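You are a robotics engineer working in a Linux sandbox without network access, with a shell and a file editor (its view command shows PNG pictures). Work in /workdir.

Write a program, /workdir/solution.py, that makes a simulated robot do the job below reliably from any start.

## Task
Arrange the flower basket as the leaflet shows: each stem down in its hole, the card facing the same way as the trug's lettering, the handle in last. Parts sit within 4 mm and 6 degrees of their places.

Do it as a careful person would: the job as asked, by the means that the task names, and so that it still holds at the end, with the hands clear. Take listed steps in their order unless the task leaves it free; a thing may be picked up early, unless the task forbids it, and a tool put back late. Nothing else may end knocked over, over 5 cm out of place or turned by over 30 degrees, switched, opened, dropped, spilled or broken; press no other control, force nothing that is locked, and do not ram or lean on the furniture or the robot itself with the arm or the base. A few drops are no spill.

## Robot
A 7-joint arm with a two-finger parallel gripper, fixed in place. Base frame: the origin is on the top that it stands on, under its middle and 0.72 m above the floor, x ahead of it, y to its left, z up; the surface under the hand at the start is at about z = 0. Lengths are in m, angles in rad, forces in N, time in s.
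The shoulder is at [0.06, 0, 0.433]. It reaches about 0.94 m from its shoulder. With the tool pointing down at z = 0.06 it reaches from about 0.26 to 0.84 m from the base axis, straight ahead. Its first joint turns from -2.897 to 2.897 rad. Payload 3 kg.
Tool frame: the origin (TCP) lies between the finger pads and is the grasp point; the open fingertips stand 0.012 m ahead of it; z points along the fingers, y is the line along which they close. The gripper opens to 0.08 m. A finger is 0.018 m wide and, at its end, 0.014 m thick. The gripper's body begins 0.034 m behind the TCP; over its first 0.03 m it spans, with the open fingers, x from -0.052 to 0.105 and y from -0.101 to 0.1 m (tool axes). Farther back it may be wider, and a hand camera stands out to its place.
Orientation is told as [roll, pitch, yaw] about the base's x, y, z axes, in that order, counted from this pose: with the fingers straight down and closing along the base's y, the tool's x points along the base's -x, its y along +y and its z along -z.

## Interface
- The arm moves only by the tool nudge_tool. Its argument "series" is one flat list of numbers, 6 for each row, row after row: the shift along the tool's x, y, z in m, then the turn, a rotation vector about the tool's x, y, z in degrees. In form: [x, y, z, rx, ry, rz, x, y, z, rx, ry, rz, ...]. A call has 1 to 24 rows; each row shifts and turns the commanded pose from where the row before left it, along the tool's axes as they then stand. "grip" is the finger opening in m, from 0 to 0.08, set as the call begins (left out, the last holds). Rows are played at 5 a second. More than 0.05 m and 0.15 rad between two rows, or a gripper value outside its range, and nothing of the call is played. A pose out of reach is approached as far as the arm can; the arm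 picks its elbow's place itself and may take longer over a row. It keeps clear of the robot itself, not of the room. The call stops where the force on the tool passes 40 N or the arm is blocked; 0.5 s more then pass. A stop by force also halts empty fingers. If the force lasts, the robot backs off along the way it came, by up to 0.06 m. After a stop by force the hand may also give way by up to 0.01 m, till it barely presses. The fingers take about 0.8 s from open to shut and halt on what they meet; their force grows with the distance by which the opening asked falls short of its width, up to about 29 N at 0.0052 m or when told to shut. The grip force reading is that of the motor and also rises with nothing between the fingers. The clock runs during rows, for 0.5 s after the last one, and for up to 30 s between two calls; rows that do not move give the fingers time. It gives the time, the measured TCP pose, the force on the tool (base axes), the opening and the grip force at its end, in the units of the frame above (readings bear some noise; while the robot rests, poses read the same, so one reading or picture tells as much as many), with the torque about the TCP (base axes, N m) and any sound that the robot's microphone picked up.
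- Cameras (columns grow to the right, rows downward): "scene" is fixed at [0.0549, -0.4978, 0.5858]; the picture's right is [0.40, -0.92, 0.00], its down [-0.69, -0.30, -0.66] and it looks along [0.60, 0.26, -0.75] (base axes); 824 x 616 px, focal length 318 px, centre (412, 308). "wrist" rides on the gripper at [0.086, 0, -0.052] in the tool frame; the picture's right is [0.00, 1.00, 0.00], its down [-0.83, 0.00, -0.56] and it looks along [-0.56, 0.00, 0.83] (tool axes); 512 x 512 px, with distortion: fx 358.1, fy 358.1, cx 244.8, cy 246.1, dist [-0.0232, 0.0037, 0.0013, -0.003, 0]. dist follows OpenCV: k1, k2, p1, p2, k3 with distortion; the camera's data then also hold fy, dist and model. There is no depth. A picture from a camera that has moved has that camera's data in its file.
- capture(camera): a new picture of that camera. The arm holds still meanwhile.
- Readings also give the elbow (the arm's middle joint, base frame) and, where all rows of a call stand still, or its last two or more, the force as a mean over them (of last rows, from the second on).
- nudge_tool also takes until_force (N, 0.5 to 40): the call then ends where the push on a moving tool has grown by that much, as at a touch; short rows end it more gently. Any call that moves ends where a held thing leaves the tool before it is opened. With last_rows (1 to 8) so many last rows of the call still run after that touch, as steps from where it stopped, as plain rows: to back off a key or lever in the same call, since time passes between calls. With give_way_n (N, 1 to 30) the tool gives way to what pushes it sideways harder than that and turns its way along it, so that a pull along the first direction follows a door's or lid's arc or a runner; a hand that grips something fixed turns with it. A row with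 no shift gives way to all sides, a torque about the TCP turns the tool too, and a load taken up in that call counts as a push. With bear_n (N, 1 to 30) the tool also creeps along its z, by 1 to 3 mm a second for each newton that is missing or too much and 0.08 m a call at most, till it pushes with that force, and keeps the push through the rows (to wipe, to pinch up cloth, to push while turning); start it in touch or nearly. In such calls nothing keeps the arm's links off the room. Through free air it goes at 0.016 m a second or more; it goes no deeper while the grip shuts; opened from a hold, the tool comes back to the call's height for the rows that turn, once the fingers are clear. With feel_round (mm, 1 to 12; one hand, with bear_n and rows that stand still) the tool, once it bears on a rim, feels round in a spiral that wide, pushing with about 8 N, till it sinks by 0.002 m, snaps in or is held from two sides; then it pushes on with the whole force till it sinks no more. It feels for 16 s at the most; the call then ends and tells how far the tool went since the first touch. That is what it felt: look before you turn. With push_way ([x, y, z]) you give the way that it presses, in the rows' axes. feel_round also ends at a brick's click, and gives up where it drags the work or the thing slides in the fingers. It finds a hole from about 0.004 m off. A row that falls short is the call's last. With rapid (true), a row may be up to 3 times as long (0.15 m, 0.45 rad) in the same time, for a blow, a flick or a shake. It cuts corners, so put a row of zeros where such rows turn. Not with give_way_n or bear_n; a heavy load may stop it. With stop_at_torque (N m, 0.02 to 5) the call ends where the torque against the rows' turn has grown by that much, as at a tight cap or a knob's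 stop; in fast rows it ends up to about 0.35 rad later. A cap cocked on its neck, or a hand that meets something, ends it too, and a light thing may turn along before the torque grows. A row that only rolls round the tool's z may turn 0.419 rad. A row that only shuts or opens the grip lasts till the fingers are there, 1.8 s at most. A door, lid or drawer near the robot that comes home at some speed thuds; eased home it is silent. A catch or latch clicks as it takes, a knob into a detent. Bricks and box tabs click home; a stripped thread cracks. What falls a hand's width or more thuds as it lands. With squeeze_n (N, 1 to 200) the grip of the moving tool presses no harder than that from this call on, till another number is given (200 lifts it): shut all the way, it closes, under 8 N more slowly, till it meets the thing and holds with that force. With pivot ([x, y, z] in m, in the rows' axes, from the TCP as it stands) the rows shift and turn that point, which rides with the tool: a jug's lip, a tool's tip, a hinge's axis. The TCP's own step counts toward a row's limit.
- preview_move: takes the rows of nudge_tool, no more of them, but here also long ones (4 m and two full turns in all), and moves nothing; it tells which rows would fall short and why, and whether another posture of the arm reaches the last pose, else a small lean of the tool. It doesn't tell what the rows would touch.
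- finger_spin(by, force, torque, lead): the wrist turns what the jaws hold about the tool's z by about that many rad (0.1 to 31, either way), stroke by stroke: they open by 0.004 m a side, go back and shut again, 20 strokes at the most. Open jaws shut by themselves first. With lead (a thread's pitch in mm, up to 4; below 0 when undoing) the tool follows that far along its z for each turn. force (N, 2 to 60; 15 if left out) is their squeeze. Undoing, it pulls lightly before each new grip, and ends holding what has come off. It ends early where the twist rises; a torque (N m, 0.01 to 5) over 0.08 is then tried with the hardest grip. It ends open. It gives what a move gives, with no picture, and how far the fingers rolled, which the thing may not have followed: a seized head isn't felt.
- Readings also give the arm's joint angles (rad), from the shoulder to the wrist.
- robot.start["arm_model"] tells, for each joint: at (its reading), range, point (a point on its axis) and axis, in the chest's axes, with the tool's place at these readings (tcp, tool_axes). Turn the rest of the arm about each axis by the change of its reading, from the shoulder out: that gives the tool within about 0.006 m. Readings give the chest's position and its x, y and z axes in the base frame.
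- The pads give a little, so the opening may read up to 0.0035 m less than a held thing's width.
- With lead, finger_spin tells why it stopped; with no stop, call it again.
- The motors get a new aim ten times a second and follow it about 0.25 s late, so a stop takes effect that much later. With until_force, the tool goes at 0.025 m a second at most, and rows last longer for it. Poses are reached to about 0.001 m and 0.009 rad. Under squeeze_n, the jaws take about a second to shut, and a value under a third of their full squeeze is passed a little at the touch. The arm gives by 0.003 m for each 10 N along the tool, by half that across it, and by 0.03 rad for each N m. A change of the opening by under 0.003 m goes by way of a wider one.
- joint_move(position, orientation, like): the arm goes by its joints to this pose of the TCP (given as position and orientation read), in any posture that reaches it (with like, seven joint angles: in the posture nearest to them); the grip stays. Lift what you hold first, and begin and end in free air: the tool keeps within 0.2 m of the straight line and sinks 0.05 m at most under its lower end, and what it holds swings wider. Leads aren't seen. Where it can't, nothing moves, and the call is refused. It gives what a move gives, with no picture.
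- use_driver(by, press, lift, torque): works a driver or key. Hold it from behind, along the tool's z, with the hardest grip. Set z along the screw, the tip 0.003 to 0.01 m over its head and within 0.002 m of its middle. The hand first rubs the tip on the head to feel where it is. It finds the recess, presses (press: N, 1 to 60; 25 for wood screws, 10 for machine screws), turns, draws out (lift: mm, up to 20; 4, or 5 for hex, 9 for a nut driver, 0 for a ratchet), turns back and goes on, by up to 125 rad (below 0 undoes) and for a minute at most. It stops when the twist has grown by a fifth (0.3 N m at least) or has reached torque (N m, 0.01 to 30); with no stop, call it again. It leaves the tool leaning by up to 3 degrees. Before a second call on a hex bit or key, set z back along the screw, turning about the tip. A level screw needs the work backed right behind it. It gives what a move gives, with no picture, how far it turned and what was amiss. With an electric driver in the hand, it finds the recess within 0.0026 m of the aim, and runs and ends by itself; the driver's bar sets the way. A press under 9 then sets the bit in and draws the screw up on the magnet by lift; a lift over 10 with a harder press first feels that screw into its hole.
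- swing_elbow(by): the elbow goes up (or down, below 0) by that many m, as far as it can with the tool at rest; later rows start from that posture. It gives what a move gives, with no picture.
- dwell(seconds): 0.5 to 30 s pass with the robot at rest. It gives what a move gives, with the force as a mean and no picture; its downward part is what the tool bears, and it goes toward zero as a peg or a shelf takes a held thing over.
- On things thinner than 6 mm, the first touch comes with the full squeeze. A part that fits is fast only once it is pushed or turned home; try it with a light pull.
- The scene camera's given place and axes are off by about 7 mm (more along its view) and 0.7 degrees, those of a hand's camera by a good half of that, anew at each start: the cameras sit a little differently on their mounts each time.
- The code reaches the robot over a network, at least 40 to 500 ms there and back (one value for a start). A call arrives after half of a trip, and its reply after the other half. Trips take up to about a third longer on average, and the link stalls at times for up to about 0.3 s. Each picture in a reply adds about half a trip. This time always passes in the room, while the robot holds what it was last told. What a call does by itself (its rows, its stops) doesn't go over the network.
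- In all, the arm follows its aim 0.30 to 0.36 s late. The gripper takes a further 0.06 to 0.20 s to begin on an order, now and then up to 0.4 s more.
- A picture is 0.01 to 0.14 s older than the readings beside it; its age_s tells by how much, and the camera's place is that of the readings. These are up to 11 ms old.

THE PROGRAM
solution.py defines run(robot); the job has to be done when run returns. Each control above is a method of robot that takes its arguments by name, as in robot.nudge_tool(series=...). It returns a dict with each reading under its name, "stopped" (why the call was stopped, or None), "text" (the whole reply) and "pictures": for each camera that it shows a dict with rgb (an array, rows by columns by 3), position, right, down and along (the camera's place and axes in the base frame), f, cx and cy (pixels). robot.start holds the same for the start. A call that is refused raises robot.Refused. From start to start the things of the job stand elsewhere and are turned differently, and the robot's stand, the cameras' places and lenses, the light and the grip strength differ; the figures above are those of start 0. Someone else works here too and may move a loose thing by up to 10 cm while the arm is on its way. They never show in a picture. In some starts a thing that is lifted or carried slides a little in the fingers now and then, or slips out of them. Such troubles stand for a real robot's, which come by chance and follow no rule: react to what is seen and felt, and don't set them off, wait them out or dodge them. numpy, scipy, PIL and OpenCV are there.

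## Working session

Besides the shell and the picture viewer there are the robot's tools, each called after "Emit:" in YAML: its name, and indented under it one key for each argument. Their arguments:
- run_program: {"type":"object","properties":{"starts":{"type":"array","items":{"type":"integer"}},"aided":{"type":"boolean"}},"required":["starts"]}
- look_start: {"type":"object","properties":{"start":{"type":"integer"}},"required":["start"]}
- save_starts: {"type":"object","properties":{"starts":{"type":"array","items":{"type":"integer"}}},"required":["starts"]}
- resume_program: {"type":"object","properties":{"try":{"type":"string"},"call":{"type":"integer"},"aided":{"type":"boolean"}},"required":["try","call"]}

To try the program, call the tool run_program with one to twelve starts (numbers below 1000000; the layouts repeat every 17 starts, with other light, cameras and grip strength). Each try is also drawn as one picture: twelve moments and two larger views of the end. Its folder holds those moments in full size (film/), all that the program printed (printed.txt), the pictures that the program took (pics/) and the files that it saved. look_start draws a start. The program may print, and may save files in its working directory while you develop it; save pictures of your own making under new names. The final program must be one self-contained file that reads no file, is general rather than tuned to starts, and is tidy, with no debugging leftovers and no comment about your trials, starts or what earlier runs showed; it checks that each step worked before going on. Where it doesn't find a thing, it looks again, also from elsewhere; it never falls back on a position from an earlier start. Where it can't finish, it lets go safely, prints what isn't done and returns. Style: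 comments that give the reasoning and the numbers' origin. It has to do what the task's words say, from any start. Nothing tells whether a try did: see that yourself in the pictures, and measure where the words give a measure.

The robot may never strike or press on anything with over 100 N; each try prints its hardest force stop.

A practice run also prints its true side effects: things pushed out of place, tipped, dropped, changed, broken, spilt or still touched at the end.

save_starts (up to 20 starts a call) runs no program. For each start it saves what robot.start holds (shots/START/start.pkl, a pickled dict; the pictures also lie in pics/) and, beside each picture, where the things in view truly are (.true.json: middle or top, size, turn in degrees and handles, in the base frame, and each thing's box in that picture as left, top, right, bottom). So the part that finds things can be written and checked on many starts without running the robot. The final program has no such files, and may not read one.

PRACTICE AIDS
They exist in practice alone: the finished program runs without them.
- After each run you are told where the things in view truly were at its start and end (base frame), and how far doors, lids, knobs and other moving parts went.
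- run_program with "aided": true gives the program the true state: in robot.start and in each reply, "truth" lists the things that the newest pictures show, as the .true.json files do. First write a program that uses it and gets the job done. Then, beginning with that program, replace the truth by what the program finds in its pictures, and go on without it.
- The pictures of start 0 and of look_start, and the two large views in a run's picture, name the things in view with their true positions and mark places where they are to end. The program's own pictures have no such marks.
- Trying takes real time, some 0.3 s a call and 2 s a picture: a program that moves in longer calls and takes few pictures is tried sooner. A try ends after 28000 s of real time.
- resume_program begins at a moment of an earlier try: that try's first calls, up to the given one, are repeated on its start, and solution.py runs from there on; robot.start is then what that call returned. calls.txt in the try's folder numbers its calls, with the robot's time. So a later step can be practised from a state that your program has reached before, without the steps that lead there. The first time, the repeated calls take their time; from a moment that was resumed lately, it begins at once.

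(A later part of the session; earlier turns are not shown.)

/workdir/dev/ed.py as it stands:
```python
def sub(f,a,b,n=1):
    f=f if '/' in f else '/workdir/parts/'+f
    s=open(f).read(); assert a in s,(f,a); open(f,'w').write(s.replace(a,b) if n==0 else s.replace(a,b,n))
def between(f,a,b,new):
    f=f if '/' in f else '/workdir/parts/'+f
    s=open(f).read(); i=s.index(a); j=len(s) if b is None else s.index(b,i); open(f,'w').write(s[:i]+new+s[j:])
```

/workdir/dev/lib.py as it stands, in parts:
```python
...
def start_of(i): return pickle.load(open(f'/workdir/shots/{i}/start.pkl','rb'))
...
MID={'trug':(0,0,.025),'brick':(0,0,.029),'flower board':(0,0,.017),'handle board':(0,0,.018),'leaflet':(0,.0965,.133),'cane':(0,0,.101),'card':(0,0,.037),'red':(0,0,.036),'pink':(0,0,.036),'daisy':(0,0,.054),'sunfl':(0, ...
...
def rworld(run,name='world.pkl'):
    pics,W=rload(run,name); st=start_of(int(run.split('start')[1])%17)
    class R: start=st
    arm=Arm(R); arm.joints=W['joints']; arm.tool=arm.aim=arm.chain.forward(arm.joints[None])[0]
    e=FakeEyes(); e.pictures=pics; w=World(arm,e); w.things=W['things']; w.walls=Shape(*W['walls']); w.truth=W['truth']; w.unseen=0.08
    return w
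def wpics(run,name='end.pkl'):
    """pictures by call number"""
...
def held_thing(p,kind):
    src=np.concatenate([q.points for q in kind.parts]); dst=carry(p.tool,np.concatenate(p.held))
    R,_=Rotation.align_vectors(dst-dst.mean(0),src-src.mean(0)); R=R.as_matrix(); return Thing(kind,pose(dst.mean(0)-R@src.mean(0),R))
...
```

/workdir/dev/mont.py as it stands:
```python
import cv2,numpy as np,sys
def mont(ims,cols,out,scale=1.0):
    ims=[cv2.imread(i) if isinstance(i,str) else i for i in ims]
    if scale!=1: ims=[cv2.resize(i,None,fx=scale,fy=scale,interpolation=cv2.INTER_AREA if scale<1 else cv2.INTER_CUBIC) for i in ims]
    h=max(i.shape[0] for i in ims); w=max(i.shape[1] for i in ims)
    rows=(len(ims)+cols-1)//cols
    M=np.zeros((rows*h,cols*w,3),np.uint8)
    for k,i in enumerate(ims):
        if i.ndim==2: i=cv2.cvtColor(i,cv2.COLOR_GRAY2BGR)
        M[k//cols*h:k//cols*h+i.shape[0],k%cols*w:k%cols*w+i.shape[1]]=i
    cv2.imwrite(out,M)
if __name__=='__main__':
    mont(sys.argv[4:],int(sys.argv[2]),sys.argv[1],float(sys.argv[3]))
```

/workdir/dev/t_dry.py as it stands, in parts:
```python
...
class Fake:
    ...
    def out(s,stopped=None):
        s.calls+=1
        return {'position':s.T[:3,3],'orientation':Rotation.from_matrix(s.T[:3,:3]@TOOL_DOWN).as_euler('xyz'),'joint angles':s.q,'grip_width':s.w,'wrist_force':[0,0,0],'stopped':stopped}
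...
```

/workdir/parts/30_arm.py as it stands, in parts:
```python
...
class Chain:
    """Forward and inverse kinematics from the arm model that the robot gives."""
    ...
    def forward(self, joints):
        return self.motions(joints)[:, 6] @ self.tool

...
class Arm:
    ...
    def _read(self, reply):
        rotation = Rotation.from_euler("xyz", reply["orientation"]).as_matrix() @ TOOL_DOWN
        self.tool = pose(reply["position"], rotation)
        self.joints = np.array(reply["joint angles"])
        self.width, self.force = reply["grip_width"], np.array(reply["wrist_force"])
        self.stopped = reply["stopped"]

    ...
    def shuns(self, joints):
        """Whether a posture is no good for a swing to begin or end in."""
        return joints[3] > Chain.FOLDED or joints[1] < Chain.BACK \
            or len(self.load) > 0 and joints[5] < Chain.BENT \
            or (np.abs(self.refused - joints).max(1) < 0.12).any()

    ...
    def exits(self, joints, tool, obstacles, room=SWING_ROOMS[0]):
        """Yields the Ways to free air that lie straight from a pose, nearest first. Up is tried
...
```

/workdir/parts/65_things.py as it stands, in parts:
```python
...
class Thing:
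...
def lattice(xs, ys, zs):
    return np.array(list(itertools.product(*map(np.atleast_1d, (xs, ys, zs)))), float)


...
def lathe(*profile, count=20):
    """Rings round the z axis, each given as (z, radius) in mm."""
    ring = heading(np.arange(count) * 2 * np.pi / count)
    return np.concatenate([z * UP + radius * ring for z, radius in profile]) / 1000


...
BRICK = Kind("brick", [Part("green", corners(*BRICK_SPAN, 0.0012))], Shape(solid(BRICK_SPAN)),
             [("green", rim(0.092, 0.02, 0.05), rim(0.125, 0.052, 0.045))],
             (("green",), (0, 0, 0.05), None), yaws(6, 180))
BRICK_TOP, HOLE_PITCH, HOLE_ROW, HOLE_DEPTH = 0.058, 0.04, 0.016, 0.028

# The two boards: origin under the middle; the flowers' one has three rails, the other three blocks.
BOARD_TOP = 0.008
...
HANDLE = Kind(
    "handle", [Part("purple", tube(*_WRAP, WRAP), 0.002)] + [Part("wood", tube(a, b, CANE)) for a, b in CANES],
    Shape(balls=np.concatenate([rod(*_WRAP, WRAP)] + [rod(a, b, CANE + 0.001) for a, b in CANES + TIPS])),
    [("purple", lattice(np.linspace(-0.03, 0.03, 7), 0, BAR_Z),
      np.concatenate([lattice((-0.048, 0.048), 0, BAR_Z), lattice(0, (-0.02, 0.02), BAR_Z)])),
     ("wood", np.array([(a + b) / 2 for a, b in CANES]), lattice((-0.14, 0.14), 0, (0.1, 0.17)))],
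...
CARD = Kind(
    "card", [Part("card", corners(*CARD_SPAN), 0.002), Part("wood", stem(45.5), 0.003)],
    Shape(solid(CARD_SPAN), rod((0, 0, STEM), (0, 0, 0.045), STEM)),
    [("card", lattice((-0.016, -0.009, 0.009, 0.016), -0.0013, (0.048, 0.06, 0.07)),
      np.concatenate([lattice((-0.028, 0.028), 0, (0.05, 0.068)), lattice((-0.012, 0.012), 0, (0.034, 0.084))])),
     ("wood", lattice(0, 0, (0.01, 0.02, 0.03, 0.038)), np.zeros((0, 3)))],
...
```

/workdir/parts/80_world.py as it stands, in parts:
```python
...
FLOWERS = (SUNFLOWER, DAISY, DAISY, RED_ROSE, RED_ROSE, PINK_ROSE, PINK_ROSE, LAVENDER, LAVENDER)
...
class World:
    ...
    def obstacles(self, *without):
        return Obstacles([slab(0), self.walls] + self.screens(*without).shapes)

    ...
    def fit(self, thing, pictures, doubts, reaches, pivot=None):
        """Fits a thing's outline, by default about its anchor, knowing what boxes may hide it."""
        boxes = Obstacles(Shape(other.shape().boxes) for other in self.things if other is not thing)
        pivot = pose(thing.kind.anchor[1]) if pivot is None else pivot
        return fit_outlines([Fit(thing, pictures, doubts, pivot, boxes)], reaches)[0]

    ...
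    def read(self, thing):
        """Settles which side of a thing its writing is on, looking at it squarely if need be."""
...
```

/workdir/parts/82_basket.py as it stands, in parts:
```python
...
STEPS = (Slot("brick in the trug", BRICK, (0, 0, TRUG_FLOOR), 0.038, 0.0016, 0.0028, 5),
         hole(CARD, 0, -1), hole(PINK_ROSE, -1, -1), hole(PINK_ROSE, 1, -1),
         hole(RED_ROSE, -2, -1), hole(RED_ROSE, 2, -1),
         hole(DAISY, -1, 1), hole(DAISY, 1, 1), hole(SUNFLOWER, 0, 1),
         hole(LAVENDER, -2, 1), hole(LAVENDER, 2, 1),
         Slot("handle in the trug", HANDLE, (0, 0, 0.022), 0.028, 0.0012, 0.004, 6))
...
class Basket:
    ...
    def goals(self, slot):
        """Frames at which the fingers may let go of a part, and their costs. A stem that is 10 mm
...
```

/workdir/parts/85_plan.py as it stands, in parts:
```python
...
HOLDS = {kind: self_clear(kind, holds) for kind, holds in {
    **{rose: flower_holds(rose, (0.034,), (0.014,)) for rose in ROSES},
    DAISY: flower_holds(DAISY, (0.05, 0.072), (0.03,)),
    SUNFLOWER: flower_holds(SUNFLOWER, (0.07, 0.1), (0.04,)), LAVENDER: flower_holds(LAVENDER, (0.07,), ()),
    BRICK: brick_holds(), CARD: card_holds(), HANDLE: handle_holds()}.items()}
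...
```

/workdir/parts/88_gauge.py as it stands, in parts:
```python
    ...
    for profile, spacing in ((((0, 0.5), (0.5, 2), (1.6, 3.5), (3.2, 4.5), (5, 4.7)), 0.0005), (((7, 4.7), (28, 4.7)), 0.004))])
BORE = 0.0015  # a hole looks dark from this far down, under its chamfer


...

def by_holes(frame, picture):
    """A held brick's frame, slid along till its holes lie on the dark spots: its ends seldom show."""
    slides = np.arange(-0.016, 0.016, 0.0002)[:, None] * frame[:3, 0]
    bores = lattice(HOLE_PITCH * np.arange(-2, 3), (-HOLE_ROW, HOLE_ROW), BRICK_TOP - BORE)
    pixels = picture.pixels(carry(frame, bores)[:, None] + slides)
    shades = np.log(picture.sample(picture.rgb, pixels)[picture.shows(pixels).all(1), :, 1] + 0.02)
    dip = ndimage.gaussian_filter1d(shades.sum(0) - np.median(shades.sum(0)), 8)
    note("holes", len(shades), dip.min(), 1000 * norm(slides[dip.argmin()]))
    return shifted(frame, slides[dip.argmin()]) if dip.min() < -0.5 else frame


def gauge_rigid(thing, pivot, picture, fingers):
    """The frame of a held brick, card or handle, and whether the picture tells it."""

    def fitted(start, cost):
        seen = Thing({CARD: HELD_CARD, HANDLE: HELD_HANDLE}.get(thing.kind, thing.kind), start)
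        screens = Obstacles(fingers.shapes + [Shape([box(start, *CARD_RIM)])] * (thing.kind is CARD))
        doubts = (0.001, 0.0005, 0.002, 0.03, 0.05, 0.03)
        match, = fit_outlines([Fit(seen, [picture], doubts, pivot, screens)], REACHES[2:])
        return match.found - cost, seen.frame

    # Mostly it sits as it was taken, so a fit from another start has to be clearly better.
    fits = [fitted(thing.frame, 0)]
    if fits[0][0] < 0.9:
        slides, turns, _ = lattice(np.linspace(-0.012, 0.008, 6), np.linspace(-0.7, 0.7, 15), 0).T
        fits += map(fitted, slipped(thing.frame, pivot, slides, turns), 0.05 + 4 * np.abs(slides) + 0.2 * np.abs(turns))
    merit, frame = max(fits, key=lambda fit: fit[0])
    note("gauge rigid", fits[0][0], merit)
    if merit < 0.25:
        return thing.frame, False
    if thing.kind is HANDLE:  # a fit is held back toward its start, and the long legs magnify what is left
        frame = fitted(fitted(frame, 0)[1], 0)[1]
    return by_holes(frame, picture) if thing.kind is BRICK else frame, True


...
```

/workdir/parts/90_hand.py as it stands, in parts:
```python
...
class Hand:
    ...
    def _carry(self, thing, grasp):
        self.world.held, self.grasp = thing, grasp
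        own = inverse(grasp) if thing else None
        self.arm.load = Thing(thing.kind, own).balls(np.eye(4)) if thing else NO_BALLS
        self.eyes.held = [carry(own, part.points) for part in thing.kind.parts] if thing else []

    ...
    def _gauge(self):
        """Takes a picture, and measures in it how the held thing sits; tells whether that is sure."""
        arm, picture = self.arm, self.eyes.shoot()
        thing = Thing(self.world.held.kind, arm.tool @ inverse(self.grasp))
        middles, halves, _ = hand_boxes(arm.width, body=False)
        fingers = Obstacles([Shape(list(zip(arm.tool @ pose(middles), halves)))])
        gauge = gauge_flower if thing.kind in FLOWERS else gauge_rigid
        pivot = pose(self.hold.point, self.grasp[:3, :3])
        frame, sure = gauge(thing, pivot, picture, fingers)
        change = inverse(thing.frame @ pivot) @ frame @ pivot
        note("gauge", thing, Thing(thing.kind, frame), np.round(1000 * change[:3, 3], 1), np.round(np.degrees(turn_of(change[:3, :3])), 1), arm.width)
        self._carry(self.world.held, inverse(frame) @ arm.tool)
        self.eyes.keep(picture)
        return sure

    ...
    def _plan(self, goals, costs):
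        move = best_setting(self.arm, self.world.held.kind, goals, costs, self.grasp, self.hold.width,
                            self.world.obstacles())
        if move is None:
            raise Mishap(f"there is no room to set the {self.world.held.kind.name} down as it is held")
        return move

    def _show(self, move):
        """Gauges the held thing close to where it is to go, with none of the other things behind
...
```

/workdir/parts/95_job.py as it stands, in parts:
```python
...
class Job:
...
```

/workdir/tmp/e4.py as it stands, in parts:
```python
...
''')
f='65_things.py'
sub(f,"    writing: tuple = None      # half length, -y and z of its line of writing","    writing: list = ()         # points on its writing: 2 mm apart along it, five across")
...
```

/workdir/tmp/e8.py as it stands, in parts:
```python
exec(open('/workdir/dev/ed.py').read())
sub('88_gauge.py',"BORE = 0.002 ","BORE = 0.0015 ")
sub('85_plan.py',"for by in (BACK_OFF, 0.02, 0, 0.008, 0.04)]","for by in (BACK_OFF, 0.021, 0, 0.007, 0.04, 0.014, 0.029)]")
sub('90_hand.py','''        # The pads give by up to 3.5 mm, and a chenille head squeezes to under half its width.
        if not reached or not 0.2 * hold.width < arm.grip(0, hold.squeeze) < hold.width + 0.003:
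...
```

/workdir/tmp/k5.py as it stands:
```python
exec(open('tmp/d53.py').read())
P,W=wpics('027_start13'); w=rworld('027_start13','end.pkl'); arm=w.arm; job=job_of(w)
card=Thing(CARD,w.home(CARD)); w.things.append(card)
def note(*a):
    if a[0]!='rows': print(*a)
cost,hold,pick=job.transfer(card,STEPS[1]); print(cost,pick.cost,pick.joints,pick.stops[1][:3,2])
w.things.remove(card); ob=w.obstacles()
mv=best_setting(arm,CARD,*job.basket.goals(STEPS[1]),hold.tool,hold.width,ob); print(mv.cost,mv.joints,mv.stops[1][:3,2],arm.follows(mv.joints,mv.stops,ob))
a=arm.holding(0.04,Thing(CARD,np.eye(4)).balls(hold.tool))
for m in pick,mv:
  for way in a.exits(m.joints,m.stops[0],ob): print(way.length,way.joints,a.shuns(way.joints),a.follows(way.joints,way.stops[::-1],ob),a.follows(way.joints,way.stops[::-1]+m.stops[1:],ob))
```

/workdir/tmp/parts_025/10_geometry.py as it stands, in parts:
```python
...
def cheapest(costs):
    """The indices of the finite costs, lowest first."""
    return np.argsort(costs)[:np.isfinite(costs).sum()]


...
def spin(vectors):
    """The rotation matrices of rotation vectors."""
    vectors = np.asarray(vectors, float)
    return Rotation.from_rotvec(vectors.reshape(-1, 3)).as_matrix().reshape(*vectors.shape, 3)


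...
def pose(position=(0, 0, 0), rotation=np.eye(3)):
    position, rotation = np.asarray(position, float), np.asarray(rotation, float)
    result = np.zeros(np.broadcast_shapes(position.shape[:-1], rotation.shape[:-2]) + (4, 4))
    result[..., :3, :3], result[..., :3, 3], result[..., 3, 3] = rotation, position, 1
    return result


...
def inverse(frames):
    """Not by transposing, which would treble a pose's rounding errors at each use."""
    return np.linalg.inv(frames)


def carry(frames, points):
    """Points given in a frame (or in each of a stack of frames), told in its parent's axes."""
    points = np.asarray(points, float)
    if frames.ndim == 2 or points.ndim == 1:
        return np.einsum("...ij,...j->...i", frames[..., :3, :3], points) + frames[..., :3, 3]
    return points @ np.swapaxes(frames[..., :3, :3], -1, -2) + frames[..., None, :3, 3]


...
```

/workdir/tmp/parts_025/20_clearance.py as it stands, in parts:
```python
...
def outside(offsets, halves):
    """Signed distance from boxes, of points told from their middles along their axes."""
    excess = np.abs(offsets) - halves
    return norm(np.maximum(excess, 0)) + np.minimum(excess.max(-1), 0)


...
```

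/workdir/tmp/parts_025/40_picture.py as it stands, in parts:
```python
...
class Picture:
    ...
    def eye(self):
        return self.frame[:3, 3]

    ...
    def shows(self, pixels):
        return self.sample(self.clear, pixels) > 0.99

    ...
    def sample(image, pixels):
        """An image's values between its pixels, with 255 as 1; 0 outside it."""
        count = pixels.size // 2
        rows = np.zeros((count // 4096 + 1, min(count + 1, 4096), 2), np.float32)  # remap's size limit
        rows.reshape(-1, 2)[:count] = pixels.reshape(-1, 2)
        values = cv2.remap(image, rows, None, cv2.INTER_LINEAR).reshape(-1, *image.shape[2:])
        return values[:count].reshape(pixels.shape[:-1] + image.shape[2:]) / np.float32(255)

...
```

```bash
cd /workdir; export OMP_NUM_THREADS=1; cat parts/40_picture.py | sed -n 1,116p; cat parts/10_geometry.py | grep -A6 "^def carry\|^def cone\|^def shifted\|^def cheapest"; cat parts/60_look.py
```

```text
# ---------------------------------------------------------------------------------------------
# Pictures: where their pixels look, and what colour they are.
# ---------------------------------------------------------------------------------------------

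# Hue, how far it may be off, and the least and most saturation of each material, read from
# pictures with the colour cast taken out. The table and the walls stay under 0.1 of saturation.
COLOURS = {"blue": (205, 18, 0.16, 2), "green": (120, 66, 0.05, 2), "wood": (28, 13, 0.25, 0.78),
           "yellow": (44, 12, 0.62, 2), "purple": (272, 24, 0.20, 2), "pink": (334, 14, 0.20, 0.58),
           "red": (353, 11, 0.55, 2)}


def ramp(values, level, width):
    """Goes from 0 to 1 as values pass level, over width."""
    return np.clip((values - level) / width + 0.5, 0, 1)


class Camera:
    """What is learnt about one camera in this run: its colour cast and its mounting error."""

    def __init__(self):
        self.error, self.balance = np.eye(4), None

    def learn_colours(self, rgb):
        """Takes the darker greys of a picture for the table."""
        pixels = rgb[::4, ::4].reshape(-1, 3) + 1.0
        top = pixels.max(1)
        grey = pixels[(pixels.min(1) > 0.72 * top) & (top > 30)]
        grey = grey[grey[:, 1] < 1.5 * np.percentile(grey[:, 1], 15)]
        self.balance = np.median(grey[:, 1:2] / grey, 0)


class Picture:
    """A picture with its lens's distortion taken out."""

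    def __init__(self, data, camera):
        self.camera, self.focal, self.masks = camera, data["f"], {}
        self.lens = np.array([[data["f"], 0, data["cx"]], [0, data.get("fy", data["f"]), data["cy"]], [0, 0, 1]])
        axes = np.column_stack([data["right"], data["down"], data["along"]])
        self.given = pose(data["position"], Rotation.from_matrix(axes).as_matrix())
        rgb = np.ascontiguousarray(data["rgb"], np.uint8)
        source = cv2.initUndistortRectifyMap(self.lens, np.array(data.get("dist", np.zeros(5)), float),
                                             None, self.lens, rgb.shape[1::-1], cv2.CV_32FC1)
        self.rgb = cv2.remap(rgb, *source, cv2.INTER_CUBIC, borderMode=cv2.BORDER_REPLICATE)
        self.clear = np.full(rgb.shape[:2], 255, np.uint8)  # 0 where the fingers are
        if camera.balance is None:
            camera.learn_colours(self.rgb)

    @property
    def frame(self):
        return self.given @ self.camera.error

    @property
    def eye(self):
        return self.frame[:3, 3]

    def pixels(self, points):
        """Where points fall in the picture; outside it if they are behind the camera."""
        frame = self.frame
        scaled = self.lens @ frame[:3, :3].T @ (np.reshape(points, (-1, 3)) - frame[:3, 3]).T
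        pixels = np.where(scaled[2] > 0.005, scaled[:2] / np.maximum(scaled[2], 0.005), -1000)
        return np.clip(pixels, -3000, 3000).T.reshape(np.shape(points)[:-1] + (2,))

    def rays(self, pixels):
        scaled = np.column_stack([pixels, np.ones(len(pixels))])
        return unit(scaled @ np.linalg.inv(self.lens).T) @ self.frame[:3, :3].T

    def scale(self, points):
        """Pixels to a metre at these points."""
        return self.focal / np.maximum((points - self.eye) @ self.frame[:3, 2], 0.01)

    def blank(self, points):
        """Leaves out the part of the picture that a convex body covers, with 4 pixels to spare."""
        along = self.frame[:3, 2]
        ahead = points + np.maximum(0.01 - (points - self.eye) @ along, 0)[:, None] * along
        hull = cv2.convexHull(self.pixels(ahead).round().astype(np.int32))
        cv2.fillConvexPoly(self.clear, hull, 0)
        cv2.polylines(self.clear, [hull], True, 0, 8)

    def shows(self, pixels):
        return self.sample(self.clear, pixels) > 0.99

    @staticmethod
    def sample(image, pixels):
        """An image's values between its pixels, with 255 as 1; 0 outside it."""
        count = pixels.size // 2
        rows = np.zeros((count // 4096 + 1, min(count + 1, 4096), 2), np.float32)  # remap's size limit
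        rows.reshape(-1, 2)[:count] = pixels.reshape(-1, 2)
        values = cv2.remap(image, rows, None, cv2.INTER_LINEAR).reshape(-1, *image.shape[2:])
        return values[:count].reshape(pixels.shape[:-1] + image.shape[2:]) / np.float32(255)

    def balanced(self):
        """The picture without its colour cast, smoothed just enough to quiet the grain."""
        return cv2.GaussianBlur(self.rgb * self.camera.balance.astype(np.float32), (0, 0), 0.7) + 3

    def mask(self, colour):
        """How well each pixel fits a colour, from 0 to 255."""
        if not self.masks:
            rgb = self.balanced()
            hue, saturation, value = cv2.split(cv2.cvtColor(rgb, cv2.COLOR_RGB2HSV))
            fits = {name: ramp(-np.abs((hue - middle + 180) % 360 - 180), -off, 6)
                    * ramp(saturation, least, 0.1) * ramp(-saturation, -most, 0.1)
                    for name, (middle, off, least, most) in COLOURS.items()}
            # A thin stem blurs into its ground. Grey, wood and the trug's blue all have their
            # green halfway between their red and blue, so any more than that is the stem's.
            fits["green"] *= ramp(1 - (rgb[..., 0] + rgb[..., 2]) / (2 * rgb[..., 1]), 0.11, 0.1)
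            # The light varies more than twofold over the table, so paper and petals are told by
            # being greyish and brighter than what is round them, or by lying on wood. In the shade
            # the card takes on the board's colour, up to a saturation of 0.31; wood's is over 0.4.
            around = cv2.blur(cv2.erode(cv2.blur(value, (7, 7)), np.ones((15, 15))), (51, 51))
            bright = ramp(value / around + 0.5 * cv2.blur(fits["wood"], (41, 41)), 1.5, 0.3)
            for name, most in (("pale", 0.3), ("card", 0.355)):
                fits[name] = bright * ramp(-saturation, -most, 0.07) * (1 - fits["blue"]) * (1 - fits["green"])
            self.masks = {name: (255 * fit).astype(np.uint8) for name, fit in fits.items()}
        return self.masks[colour]
def cheapest(costs):
    """The indices of the finite costs, lowest first."""
    return np.argsort(costs)[:np.isfinite(costs).sum()]


def heading(angle):
    """The level unit vector at this angle from the base's x."""
--
def cone(*tilts, count=12):
    """Upward directions at these tilts from the vertical, count of them round each."""
    round_about = heading(np.arange(count) * 2 * np.pi / count)
    return np.concatenate([np.cos(tilt) * UP + np.sin(tilt) * round_about if tilt else UP[None]
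                           for tilt in tilts])


--
def carry(frames, points):
    """Points given in a frame (or in each of a stack of frames), told in its parent's axes."""
    points = np.asarray(points, float)
    if frames.ndim == 2 or points.ndim == 1:
        return np.einsum("...ij,...j->...i", frames[..., :3, :3], points) + frames[..., :3, 3]
    return points @ np.swapaxes(frames[..., :3, :3], -1, -2) + frames[..., None, :3, 3]

--
def shifted(frames, offset):
    return pose(frames[..., :3, 3] + offset, frames[..., :3, :3])


def gap_between(a, b):
    """How far apart two poses are: in m and in rad."""
    turn = turn_of(np.swapaxes(a[..., :3, :3], -1, -2) @ b[..., :3, :3])


# ---------------------------------------------------------------------------------------------
# Looking: bringing the hand's camera to where it sees a place.
# ---------------------------------------------------------------------------------------------


class Eyes:
    """Takes pictures, and keeps those of the hand's camera."""

    def __init__(self, robot, arm):
        self.robot, self.arm, self.pictures = robot, arm, []
        self.wrist, self.scene = Camera(), Camera()
        self.held = []  # the convex parts of what the hand holds, in the tool's axes
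        self.first = Picture(robot.start["pictures"]["wrist"], Camera())
        self.mount = inverse(arm.tool) @ self.first.given

    def in_view(self, tool, points):
        """The share of some points that the hand's camera would have in view at a pose."""
        moved = carry(self.first.given @ inverse(tool @ self.mount), points)
        return self.first.shows(self.first.pixels(moved)).mean()

    def overview(self):
        return Picture(self.robot.capture(camera="scene")["pictures"]["scene"], self.scene)

    def shoot(self):
        return Picture(self.robot.capture(camera="wrist")["pictures"]["wrist"], self.wrist)

    def keep(self, picture):
        """Keeps the picture just taken as one of the table: the fingers and what they hold are left out."""
        fingers = [corners(middle - half, middle + half) for middle, half, _ in zip(*hand_boxes(self.arm.width, body=False))]
        for points in fingers + self.held:
            picture.blank(carry(self.arm.tool, points))
        self.pictures.append(picture)
        return picture

    def snap(self):
        return self.keep(self.shoot())

    def look(self, target, directions, costs, distances, obstacles, height):
        """A picture of target from one of the directions, each with its cost, and from one of the
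        distances, the first being best; None if the arm gets to none of them."""
        eyes = target + np.multiply.outer(distances, directions).reshape(-1, 3)
        cost = np.add.outer(0.25 * np.arange(len(distances)), costs).ravel()
        along = unit(target - eyes)
        right = unit(np.cross(along, (0.6, 0.8, 0.01)))
        axes = np.stack([right, np.cross(along, right), along], -1)
        rolls = spin(np.arange(12)[:, None] * np.pi / 6 * UP)
        tools = (pose(eyes[:, None], axes[:, None] @ rolls) @ inverse(self.mount)).reshape(-1, 4, 4)
        # Poses with the fingers pointing down are the easiest on the arm's wrist.
        cost = np.repeat(cost, len(rolls)) + 0.5 * (1 + tools[:, 2, 2]) \
            + 0.05 * gap_between(self.arm.aim, tools)[1]
        return self.snap() if self.arm.go_to_any(tools, cost, obstacles, height) else None
```

```bash
cd /workdir; export OMP_NUM_THREADS=1; cat > tmp/e.py <<'E'
exec(open('/workdir/dev/ed.py').read())
sub('65_things.py','0.058, 0.04, 0.016, 0.028\n','0.058, 0.04, 0.016, 0.028\nHOLES = lattice(HOLE_PITCH * np.arange(-2, 3), (-HOLE_ROW, HOLE_ROW), BRICK_TOP)\n')
sub('88_gauge.py','BORE = 0.0015  # a hole looks dark from this far down, under its chamfer\n','''# Rings round the brick's holes: one just inside the rims of their chamfers, and two outside.
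RINGS = np.array([HOLES[:, None] + lathe((0, radius), count=12) for radius in (3.8, 5.2, 6.6)]).reshape(-1, 3)
''')
between('88_gauge.py','def by_holes','def gauge_rigid','''def gauge_brick(brick, pivot, picture, _):
    """The frame of a held brick, and whether the picture tells it. Its ends seldom show, so it goes
    by its holes: the shade changes across their rims, by 10 % on average, and not just outside."""

    def merits(frames):
        pixels = picture.pixels(carry(frames, RINGS)).reshape(len(frames), 3, -1, 2)
        shades, shown = np.log(picture.sample(picture.rgb, pixels)[..., 1] + 0.02), picture.shows(pixels[:, 2])
        changes = np.minimum(np.abs(np.diff(shades, axis=1)), 0.15)
        return ((changes[:, 0] - changes[:, 1]) * shown).sum(1) / (shown.sum(1) + 10)

    def moved(frame, steps):
        return frame @ pivot @ pose(steps[:, :3], spin(steps[:, 3:])) @ inverse(pivot)

    def climbed(frame):
        for size in np.geomspace(1, 0.15, 8):
            steps = chance.normal(0, size, (200, 6)) * (0.002, 0.0003, 0.001, 0.003, 0.015, 0.003)
            steps[0] = 0
            frames = moved(frame, steps)
            frame = frames[merits(frames).argmax()]
        return merits(frame[None])[0], frame

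    chance = np.random.default_rng(0)
    fits = [climbed(brick.frame)]
    if fits[0][0] < 0.07:
        steps = lattice(np.arange(-0.016, 0.016, 0.001), np.arange(-0.008, 0.014, 0.0015), np.arange(-0.45, 0.45, 0.02))
        frames = moved(brick.frame, steps @ np.eye(6)[[0, 2, 4]])
        fits += map(climbed, frames[cheapest(-np.concatenate(list(map(merits, np.array_split(frames, 50)))))[:6]])
    merit, frame = max(fits, key=lambda fit: fit[0])
    note("gauge brick", fits[0][0], merit)
    return (frame, True) if merit > 0.035 else (brick.frame, False)


''')
sub('88_gauge.py','The frame of a held brick, card or handle','The frame of a held card or handle')
sub('88_gauge.py','return by_holes(frame, picture) if thing.kind is BRICK else frame, True','return frame, True')
sub('90_hand.py','gauge = gauge_flower if thing.kind in FLOWERS else gauge_rigid','gauge = {BRICK: gauge_brick, CARD: gauge_rigid, HANDLE: gauge_rigid}.get(thing.kind, gauge_flower)')
E
python3 tmp/e.py; cat > tmp/m8.py <<'E'
exec(open('tmp/m6.py').read())
N=[]
def note(*w): N.append(np.round(w[1:],3))
t0=time.process_time()
for r,c,p,g,t in D:
    f=held_thing(p,BRICK).frame; pivot=inverse(f)@p.tool; out=[]; p.clear[:]=255
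    for k,(dx,dz,a) in enumerate([(0,0,0),(-.004,-.001,0),(0,-0.006,-0.08),(0.002,0.003,.2)]):
        f0=f@pivot@pose((dx,0,dz),spin((0,a,0)))@inverse(pivot)
        g,sure=gauge_brick(Thing(BRICK,f0),pivot,p,None)
        e=1000*(carry(g,MID['brick'])-t['centre'])@f[:3,:3]
        out.append('%4.1f,%4.1f,%4.1f,%4.1f%s'%(*e,np.degrees(np.arccos(g[2,2]))-t['tilt'],' ?'[not sure]))
        if k==0: first=N[-1]
    print(r[9:],c,'|'.join(out),first)
print(time.process_time()-t0)
E
python3 -W ignore tmp/m8.py
```

```text
51 127  0.4,-0.1,-0.5, 0.1 | 0.3, 0.0,-0.4, 0.2 | 0.3, 0.1,-0.4, 0.1 | 0.4, 0.1,-0.5, 0.2  [0.118 0.118]
52 81  0.4,-0.1, 0.0, 0.3 | 0.4, 0.0, 0.1, 0.3 | 0.3, 0.3,-0.1, 0.2 | 0.4, 0.4,-0.2, 0.4  [0.1 0.1]
53 101 -1.8,-0.0,-0.0,-0.4 |-1.1,-0.1,-0.4, 0.7 |-1.1,-0.1,-0.3, 0.6 |-0.6,-0.4,-0.7, 0.8  [0.105 0.105]
54 107 -0.3, 0.4,-0.2, 0.6 | 0.4, 0.3,-0.3, 0.8 |-0.6, 0.2,-0.1, 0.5 |-0.4, 0.2,-0.2, 0.6  [0.101 0.101]
57 91  0.9, 0.1, 0.2, 0.3 | 0.7,-0.1, 0.2, 0.2 | 2.6,-0.3, 6.5, 4.8 | 0.8,-0.2, 0.4, 0.5  [0.114 0.114]
60 262 -0.8,-0.5,-0.5, 0.3 |-0.9,-0.5,-0.4, 0.5 |-0.8,-0.4,-0.5, 0.4 |-0.8,-0.5,-0.4, 0.3  [0.114 0.114]
61 77  0.1, 0.3, 0.3, 0.3 | 0.1, 0.3, 0.5, 0.4 |-0.4, 0.3, 0.7, 0.5 | 0.0, 0.2, 0.3, 0.1  [0.112 0.112]
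66 136  0.3, 0.1,-1.2, 0.7 |-0.7,-0.1,-0.4, 0.4 |-0.2, 0.1,-0.8, 0.5 |-0.2, 0.1,-0.8, 0.5  [0.098 0.098]
73 102 -0.7,-0.4, 0.4, 0.2 |-0.8,-0.2, 0.4, 0.4 | 0.7, 0.1, 4.3, 3.1 |-2.7, 0.2,-4.1, 5.5  [0.113 0.113]
75 104  0.0, 0.7, 0.5, 0.5 |-0.1, 0.4, 0.6, 0.5 | 1.4, 0.4, 3.2, 3.6 |-0.3, 0.4, 0.1, 1.5  [0.1 0.1]
76 115 -0.4,-0.1,-0.3, 0.6 |-1.1,-0.2, 0.2, 0.7 |-1.1,-0.3, 0.1, 0.6 |-1.2,-0.2, 0.2, 0.6  [0.099 0.099]
77 133  1.3, 0.2, 1.6,-1.7 | 1.4,-0.2, 1.4,-1.8 |-0.3, 0.4, 0.9, 0.3 | 0.4, 0.4, 1.4,-0.6  [0.088 0.088]
78 83  0.6, 0.3, 0.5, 0.5 | 0.5, 0.3, 0.5, 0.6 | 0.6, 0.1, 0.5, 0.4 | 0.6, 0.2, 0.6, 0.4  [0.111 0.111]
79 105  0.1,-0.0, 0.1, 0.3 |-0.0,-0.2, 0.2, 0.2 | 0.0,-0.1, 0.1, 0.1 |-0.2,-0.0, 0.3, 0.2  [0.106 0.106]
80 128  1.0,-0.9, 0.0, 0.3 | 0.4,-0.3, 0.3, 0.4 | 0.9,-0.8, 0.0, 0.2 | 0.8,-0.8, 0.1, 0.3  [0.107 0.107]
81 90  0.0,-0.4,-0.6,-0.6 | 0.9,-0.5,-1.1,-0.5 | 0.1,-0.2,-0.7,-0.6 |-0.1,-0.1,-0.5,-0.5  [0.1 0.1]
82 91 -0.2, 0.5,-0.3, 0.2 |-0.4, 0.5,-0.2, 0.2 | 0.3, 0.6,-0.4, 0.6 | 0.4, 0.6,-0.5, 0.3  [0.113 0.113]
83 146 -0.2,-1.0,-0.4, 0.5 |-0.3,-1.2,-0.4, 0.3 |-0.8,-1.3,-0.1, 0.5 |-0.5,-0.9,-0.2, 0.6  [0.106 0.106]
84 84 -0.1,-0.1,-0.4,-0.6 |-0.4,-0.1,-0.4,-0.6 |-0.4, 0.1,-0.5,-0.9 |-0.4, 0.2,-0.3,-0.7  [0.109 0.109]
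0 57 -0.4,-1.2, 0.3, 0.6 |-0.6,-1.2, 0.3, 0.7 |-0.6,-1.2, 0.4, 0.6 |-0.2,-1.1, 0.2, 0.5  [0.092 0.092]
1 54  0.4,-0.8,-0.6, 0.2 | 0.7,-1.0,-0.8, 0.2 | 0.3,-0.9,-0.6, 0.2 | 0.2,-0.7,-0.5, 0.1  [0.118 0.118]
1 77  0.2,-0.4,-0.0, 0.1 |-0.0,-0.5, 0.1, 0.1 | 0.6,-0.4,-0.2, 0.1 | 0.1,-0.5, 0.1, 0.1  [0.028 0.11 ]
1 113 22.9, 0.0,12.9, 6.5 |-0.4, 0.5,-0.2, 0.3 |26.7,-0.8,20.7,14.9 | 0.0, 0.6,-0.3, 0.2  [0.019 0.04 ]
1 132  0.3, 0.5, 0.9, 0.4 | 0.5, 0.5, 0.8, 0.4 |-0.0, 0.7, 1.0, 0.6 | 0.1, 0.5, 1.0, 0.4  [0.115 0.115]
11 53 -1.0,-0.1,-0.1, 0.4 |-0.7, 0.1,-0.3, 0.1 |-0.8,-0.2,-0.2, 0.5 |-0.9, 0.0,-0.2, 0.3  [0.106 0.106]
13 57 -1.5,-0.5,-0.3, 0.8 |-0.8,-0.5,-0.7, 0.3 |-0.9,-0.2,-0.6, 0.4 |-1.3,-0.4,-0.4, 0.3  [0.088 0.088]
3 59  0.7,-0.6,-0.4, 0.4 | 0.2,-0.5,-0.2, 0.3 | 0.4,-0.5,-0.3, 0.3 | 0.7,-0.5,-0.4, 0.3  [0.087 0.087]
4 63  0.6,-0.3, 0.3, 0.1 | 0.3,-0.1, 0.4, 0.3 | 0.3,-0.1, 0.4, 0.1 | 0.4,-0.1, 0.4, 0.3  [0.116 0.116]
5 52  0.6, 0.8, 0.5, 0.2 | 0.5, 0.7,-0.2,-0.4 | 1.3, 0.8, 2.7, 2.3 | 0.5, 0.7, 0.1, 0.0  [0.109 0.109]
8 57 -0.6, 0.1,-0.7, 0.2 |-0.7, 0.3,-0.9, 0.4 |-0.6,-0.0,-0.6, 0.2 |-0.7,-0.0,-0.6, 0.1  [0.108 0.108]
83 33  0.4,-0.6, 0.2, 0.6 | 1.0,-0.3,-0.2, 0.3 | 0.6,-0.7, 0.1, 0.4 | 0.2,-0.5, 0.4, 0.5  [0.102 0.102]
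83 62 -0.1,-1.3, 0.2,-0.6 | 0.4,-1.3,-0.3,-0.8 |-0.1,-1.1,-0.0,-0.6 | 0.7,-1.1,-0.7,-0.9  [0.033 0.074]
83 121  0.3,-0.2,-0.0,-0.1 | 0.7,-0.2,-0.1,-0.0 | 0.8,-0.4,-0.4, 0.2 | 0.6,-0.2,-0.1,-0.2  [0.022 0.107]
78.32795982399999
```

```bash
cd /workdir; export OMP_NUM_THREADS=1; sed -i 's/if merit > 0.035 else (brick.frame, False)/if merit > 0.05 else (brick.frame, False)/; s/for size in np.geomspace(1, 0.15, 8):/for size in np.geomspace(1, 0.15, 14):/' parts/88_gauge.py; python3 -W ignore tmp/k5.py; grep -B2 -A22 "PLAN card" runs/027_start13/log.txt | head -40 | cut -c1-200
```

```text
0.7765204637345152 0.35234272725417215 [ 0.3912  0.458  -0.6161  2.5833  2.0698  0.2035 -1.7599] [ 0.2502 -0.1157 -0.9613]
0.42417773648034307 [ 1.1636  0.1346 -0.3715  2.819   2.0293  0.1544 -2.346 ] [ 0.1171  0.2495 -0.9613] [ 1.1616  0.1848 -0.3979  2.8129  2.1339  0.1976 -2.4735]
0.07 [ 0.3484  0.1212 -0.5784  2.7657  1.4204  0.0072 -1.2035] True [ 0.3142  0.4392 -0.5484  2.5729  2.0933  0.1723 -1.8061] [ 0.2986  0.5532 -0.5359  2.4976  2.1225  0.2233 -1.8065]
0.14 [ 0.452   0.1394 -0.2816  2.7191  2.0201 -0.1334 -1.4267] True [ 0.4177  0.4655 -0.6393  2.5868  2.0625  0.2149 -1.7444] [ 0.3946  0.5827 -0.6181  2.5118  2.0948  0.2705 -1.7426]
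0.22 [-0.0688  0.0782  0.4076  2.6177  2.3944 -0.3323 -1.6775] True None None
0.32 [ 0.0201  0.0552  0.5386  2.4795  2.5987 -0.516  -1.6911] True None None
0.07 [ 1.0315 -0.1325 -0.3719  2.9659  1.0056  0.0931 -1.4693] True [ 1.244   0.1383 -0.4483  2.8224  2.0212  0.1644 -2.3313] [ 1.2441  0.1903 -0.4741  2.8177  2.1219  0.2111 -2.4512]
0.14 [ 0.7344 -0.2622 -0.0852  2.9155  0.4237  0.2611 -0.8804] True [ 1.3389  0.144  -0.5387  2.8264  2.0118  0.177  -2.3137] [ 1.3415  0.199  -0.5638  2.8235  2.108   0.2283 -2.4245]
0.22 [ 0.6449 -0.3222 -0.0147  2.7506  0.2793  0.4829 -0.7345] True [ 1.3305  0.1434 -0.5307  2.826   2.0126  0.1758 -2.3153] [ 1.3329  0.1981 -0.5558  2.823   2.1092  0.2267 -2.4269]
0.32 [ 0.618  -0.2991  0.013   2.4892  0.2092  0.7159 -0.6431] False [ 1.3281  0.1433 -0.5284  2.8259  2.0128  0.1755 -2.3158] [ 1.3304  0.1979 -0.5536  2.8228  2.1096  0.2262 -2.4276]
[73|153|9] stays <brick [0.321 0.183 0.041] z[ 0. -0.  1.] err[ 1.3 -0.4  0. ] dtilt0 dyaw180.0> <brick [0.32  0.183 0.041] z[ 0. -0.  1.] err[ 0.2 -0.3  0. ] dtilt0 dyaw179.9> 2 0.806 0.752 0.00122
[73|153|9] stays <brick [0.32  0.183 0.041] z[ 0. -0.  1.] err[ 0.2 -0.3  0. ] dtilt0 dyaw179.9> <brick [0.32  0.183 0.041] z[ 0. -0.  1.] err[ 0.  -0.2  0. ] dtilt0 dyaw179.9> 2 0.806 0.752 0.000153
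[73|153|10] PLAN card in hole 3 of the front row 0.683 <card [ 0.409 -0.188  0.045] z[-0.01 -0.    1.  ] err[-0.8  0.7 -0. ] dtilt-1 dyaw0.3> 9/w40/z66/o58
[74|156|10] rows [-0.5386  0.3264 -0.0118  2.8056 -0.1787 -0.1569  0.0607]
[74|156|10] rows [-0.5279  0.3276 -0.0399  2.8023 -0.2546 -0.1567  0.1216]
[74|156|10] rows [-0.5378  0.3265 -0.0139  2.8054 -0.1843 -0.1569  0.0652]
[74|156|11] rows [-0.5206  0.3286 -0.0594  2.7993 -0.3088 -0.1564  0.1652]
[74|156|11] rows [-0.5242  0.3281 -0.0497  2.8009 -0.2815 -0.1566  0.1432]
[74|156|11] rows [-0.5463  0.3259  0.008   2.8073 -0.1263 -0.157   0.0189]
[74|156|11] rows [-0.5152  0.3296 -0.0744  2.7964 -0.3517 -0.1562  0.1999]
[74|156|11] rows [-0.536   0.3267 -0.0186  2.805  -0.1966 -0.1569  0.0751]
[74|156|11] rows [-0.5271  0.3277 -0.0421  2.802  -0.2605 -0.1566  0.1263]
[74|156|12] rows [-0.5112  0.3305 -0.0859  2.7939 -0.3854 -0.156   0.2272]
[78|177|13] went [3, 'S', 4] True [-0.492  0.339 -0.106  2.784 -0.426 -0.155  0.271]
[79|177|13] stays <card [ 0.409 -0.188  0.045] z[-0.01 -0.    1.  ] err[-0.8  0.7 -0. ] dtilt-1 dyaw0.3> <card [ 0.409 -0.189  0.045] z[-0.01 -0.01  1.  ] err[-0.7  0.3 -0. ] dtilt-1 dyaw0.6> 1 0.595 
[81|182|13] reached <card [ 0.409 -0.189  0.045] z[-0.01 -0.01  1.  ] err[-0.7  0.3 -0. ] dtilt-1 dyaw0.6> [-0.2 -0.8 -0.2] [-0.2 -1.   0.3]
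[82|184|13] gripped 0.0394 0.04
[84|189|14] rows [ 0.2905  0.0599  0.4047  2.9127  0.9401  0.0536 -1.377 ]
[84|189|14] rows [-0.4752  0.0896  1.0795  2.9621  0.5482  0.002  -1.0845]
[84|189|14] rows [ 0.3529  0.0592  0.3452  2.9105  0.9543  0.0568 -1.3877]
[84|189|14] rows [-0.3913  0.0839  1.0183  2.9529  0.6379  0.0093 -1.1506]
[84|189|14] rows [-0.3359  0.0805  0.9742  2.9476  0.6844  0.0139 -1.1851]
[84|189|14] rows [-0.3839  0.0834  1.0125  2.9521  0.6447  0.0099 -1.1556]
[84|189|15] rows [-0.3912  0.0839  1.0182  2.9529  0.638   0.0093 -1.1507]
[84|189|15] rows [-0.3364  0.0805  0.9746  2.9476  0.6841  0.0138 -1.1849]
```

```bash
cd /workdir; export OMP_NUM_THREADS=1; grep -A400 "PLAN card" runs/027_start13/log.txt | grep -B3 "no route\|went\|gauge <" | sed -n 5,36p | cut -c1-200; python3 - <<'E'
exec(open('dev/lib.py').read())
c=Chain(start_of(13)); print(c.low,c.high)
E
```

```text
--
[84|189|28] rows [-0.3364  0.0805  0.9746  2.9476  0.6841  0.0138 -1.1849]
[84|189|28] rows [-0.3936  0.084   1.0201  2.9531  0.6358  0.0091 -1.1491]
[84|189|28] rows [-0.4083  0.085   1.0313  2.9546  0.6219  0.0079 -1.1388]
[84|189|40] no route [-0.595  0.166  0.002  2.899 -0.447 -0.087  0.279] [ 1.3775  0.0836 -0.6426  2.8792  1.1485  0.1208 -1.5311]
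--
[84|189|54] rows [-0.3364  0.0805  0.9746  2.9476  0.6841  0.0138 -1.1849]
[84|189|54] rows [-0.3936  0.084   1.0201  2.9531  0.6358  0.0091 -1.1491]
[84|189|55] rows [-0.4083  0.085   1.0313  2.9546  0.6219  0.0079 -1.1388]
[84|189|67] no route [-0.595  0.166  0.002  2.899 -0.447 -0.087  0.279] [ 1.3775  0.0836 -0.6426  2.8792  1.1485  0.1208 -1.5311]
--
[84|189|80] rows [-0.3364  0.0805  0.9746  2.9476  0.6841  0.0138 -1.1849]
[84|189|80] rows [-0.3936  0.084   1.0201  2.9531  0.6358  0.0091 -1.1491]
[84|189|80] rows [-0.4083  0.085   1.0313  2.9546  0.6219  0.0079 -1.1388]
[84|189|91] no route [-0.595  0.166  0.002  2.899 -0.447 -0.087  0.279] [ 1.3775  0.0836 -0.6426  2.8792  1.1485  0.1208 -1.5311]
--
[84|189|106] rows [-0.3364  0.0805  0.9746  2.9476  0.6841  0.0138 -1.1849]
[84|189|106] rows [-0.3936  0.084   1.0201  2.9531  0.6358  0.0091 -1.1491]
[84|189|107] rows [-0.4083  0.085   1.0313  2.9546  0.6219  0.0079 -1.1388]
[84|189|120] no route [-0.595  0.166  0.002  2.899 -0.447 -0.087  0.279] [ 1.3775  0.0836 -0.6426  2.8792  1.1485  0.1208 -1.5311]
[85|189|122] gauge rigid 0.5 0.5
[85|189|122] gauge <card [ 0.381 -0.16   0.135] z[-0.01 -0.01  1.  ] err[-0.6  0.5 -0.5] dtilt-1 dyaw-0.3> <card [ 0.382 -0.161  0.134] z[-0.02 -0.01  1.  ] err[ 0.1 -0.2 -0.5] dtilt-1 dyaw-0.7> [-0.7
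--
[86|223|122]   SOUND ['heard: thud']
[87|224|122] MISHAP the card slipped out
[87|224|122] rows [-1.065  -0.2776  0.6618  2.6277  0.1766  1.1236  0.1239]
[88|227|122] went [1] True [-0.88  -0.246  0.478  2.632  0.12   1.112  0.175]
[89|227|122] sweep [ 0.37  -0.17   0.015] 174 95
[89|227|122] rows [-1.0017  0.2167  0.3865  2.1695  0.3197  1.2742  0.9742]
[90|231|122] went [1] True [-0.969  0.218  0.351  2.168  0.323  1.276  0.972]
[91|231|122] sweep [ 0.4   -0.17   0.015] 95 13
[92|235|123]   POSTURE off [-0.2   0.    0.2  -0.   -0.01  0.    0.01]
[-2.8623 -1.7279 -2.8623  0.5    -2.8623 -0.576  -3.6477] [2.8623 1.7279 2.8623 3.0369 2.8623 3.1241 2.0769]
```

```bash
cd /workdir; cat dev/t_dry.py
```

```text
# kinematic dry run: no pictures, no contacts
exec(open('/workdir/dev/t_map.py').read())
import traceback
exec(open('/workdir/dev/x_run.py').read().split('def _key')[0])
RNG=np.random.default_rng(1)
class Fake:
    class Refused(Exception): pass
    def __init__(s,k):
        s.start=start_of(k); s.chain=Chain(s.start); s.q=np.array(s.start['joint angles']); s.w=0.08; s.t=0; s.calls=0; s.pics=0
        a=Arm(s); s.T=a.tool; s.q=s.chain.solve(s.q[None],s.T[None],10)[0][0]; d=s.start['pictures']['wrist']; s.d=d
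        s.mount=inverse(s.T)@pose(d['position'],np.column_stack([d['right'],d['down'],d['along']])); s.expect=0.01
    def out(s,stopped=None):
        s.calls+=1
        return {'position':s.T[:3,3],'orientation':Rotation.from_matrix(s.T[:3,:3]@TOOL_DOWN).as_euler('xyz'),'joint angles':s.q,'grip_width':s.w,'wrist_force':[0,0,0],'stopped':stopped}
    def nudge_tool(s,series,grip=None,**k):
        R=np.reshape(series,(-1,6)); assert 1<=len(R)<=24 and norm(R[:,:3]).max()<=0.05 and np.radians(norm(R[:,3:])).max()<=0.15
        if grip is not None: s.w=grip if grip>0 else s.expect
        s.t+=0.8
        for r in R:
            T=s.T@pose(r[:3],spin(np.radians(r[3:]))); q,ok=s.chain.solve(s.q[None],T[None],8); s.t+=max(0.2,norm(r[:3])/0.025*('until_force' in k))
            if not ok[0]: print('   SHORT',T[:3,3]); return s.out('short')
            s.T,s.q=T,q[0]
        return s.out()
    def joint_move(s,position,orientation,like):
        if '-r' in sys.argv and (max(s.q[3],like[3])>2.62 or min(s.T[2,3],position[2])<0.12 or RNG.random()<0.05): print('   REFUSE',s.q.round(2),np.round(like,2)); raise s.Refused('x')
        s.T=pose(position,Rotation.from_euler('xyz',orientation).as_matrix()@TOOL_DOWN); s.t+=1.5+np.abs(s.q-like).max()*1.3; s.q=np.array(like); return s.out()
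    def capture(s,camera):
        F=s.T@s.mount; s.pics+=1; s.t+=0.3
        return {'pictures':{'wrist':dict(s.d,position=F[:3,3],right=F[:3,0],down=F[:3,1],along=F[:3,2])}}
V='-v' in sys.argv
def note(*w):
    if V or w[0] in('LAY ANEW','MISHAP','no route'): print('  [%.0f|%.0f]'%(R.t,time.process_time()-T0),*[('<%s %s>'%(x.kind.name,x.anchor.round(3)) if isinstance(x,Thing) else '%.3g'%x if isinstance(x,float) else x) for x in w],flush=True)
World.stays=lambda s,t,p:True
World.confirm=lambda s,t:bool(s.near_views(t))
Hand._gauge=lambda s,*p:bool(s.eyes.snap())
_pick=Hand.pick
def pick(s,thing,hold,move): R.expect=hold.width*0.8; return _pick(s,thing,hold,move)
Hand.pick=pick
if __name__=='__main__' and 't_dry' in sys.argv[0]:
  for k in [a for a in sys.argv[1:] if a[0]!='-']:
    w=pw(RUNS[int(k)]); R=Fake(int(k)); T0=time.process_time(); job=Job(R); job.world.things=w.things; job.world.walls=w.walls; job.world.unseen=0.08
    print('LAYOUT',k)
    try: job.build()
    except Exception: traceback.print_exc()
    print('END',k,'undone',len(job.basket.undone()),'t %.0f cpu %.0f calls %d pics %d'%(R.t,time.process_time()-T0,R.calls,R.pics),flush=True)
```

```bash
cd /workdir; export OMP_NUM_THREADS=1; cat > tmp/m9.py <<'E'
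exec(open('dev/t_dry.py').read())
w=rworld('027_start13','end.pkl'); R=Fake(13); T0=time.process_time(); job=Job(R); job.world.things=w.things; job.world.walls=w.walls; job.world.unseen=0.08
P,W=wpics('027_start13'); p=P[85]; card=held_thing(p,CARD); R.q=p.joints.copy(); R.T=R.chain.forward(R.q[None])[0]; R.w=0.04; job.arm._read(R.out()); job.arm.aim=job.arm.tool; job.arm.opening=0
h=job.hand; h.hold=HOLDS[CARD][0]; h.gripped=0.04; h._carry(card,inverse(card.frame)@p.tool)
for way in job.arm.exits(job.arm.joints,job.arm.aim,job.world.obstacles()): print(way.length,way.joints,job.arm.shuns(way.joints))
h._show(h._plan(*job.basket.goals(STEPS[1])))
print(R.q,R.T[:3,3],time.process_time()-T0)
E
timeout 500 python3 -W ignore tmp/m9.py -v | grep -v "rows" | tail
```

```text
0.0 [-0.595  0.166  0.002  2.899 -0.447 -0.087  0.279] True
0.07 [-1.3072 -0.1182  0.9483  2.8618  0.4758  0.2115 -0.3899] True
0.14 [-1.2343 -0.3351  0.8549  2.766   0.556   0.5011 -0.4418] True
0.22 [-1.2451 -0.4564  0.7901  2.6184  0.5068  0.7552 -0.4153] False
0.32 [-1.2883 -0.479   0.7428  2.379   0.4215  1.0054 -0.3624] False
  [18|20] went [5, 'S', 4] True [ 1.4198  0.0869 -0.6813  2.878   1.1589  0.1243 -1.5354]
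[ 1.4198  0.0869 -0.6813  2.878   1.1589  0.1243 -1.5354] [0.3481 0.1677 0.1784] 19.720010622
```

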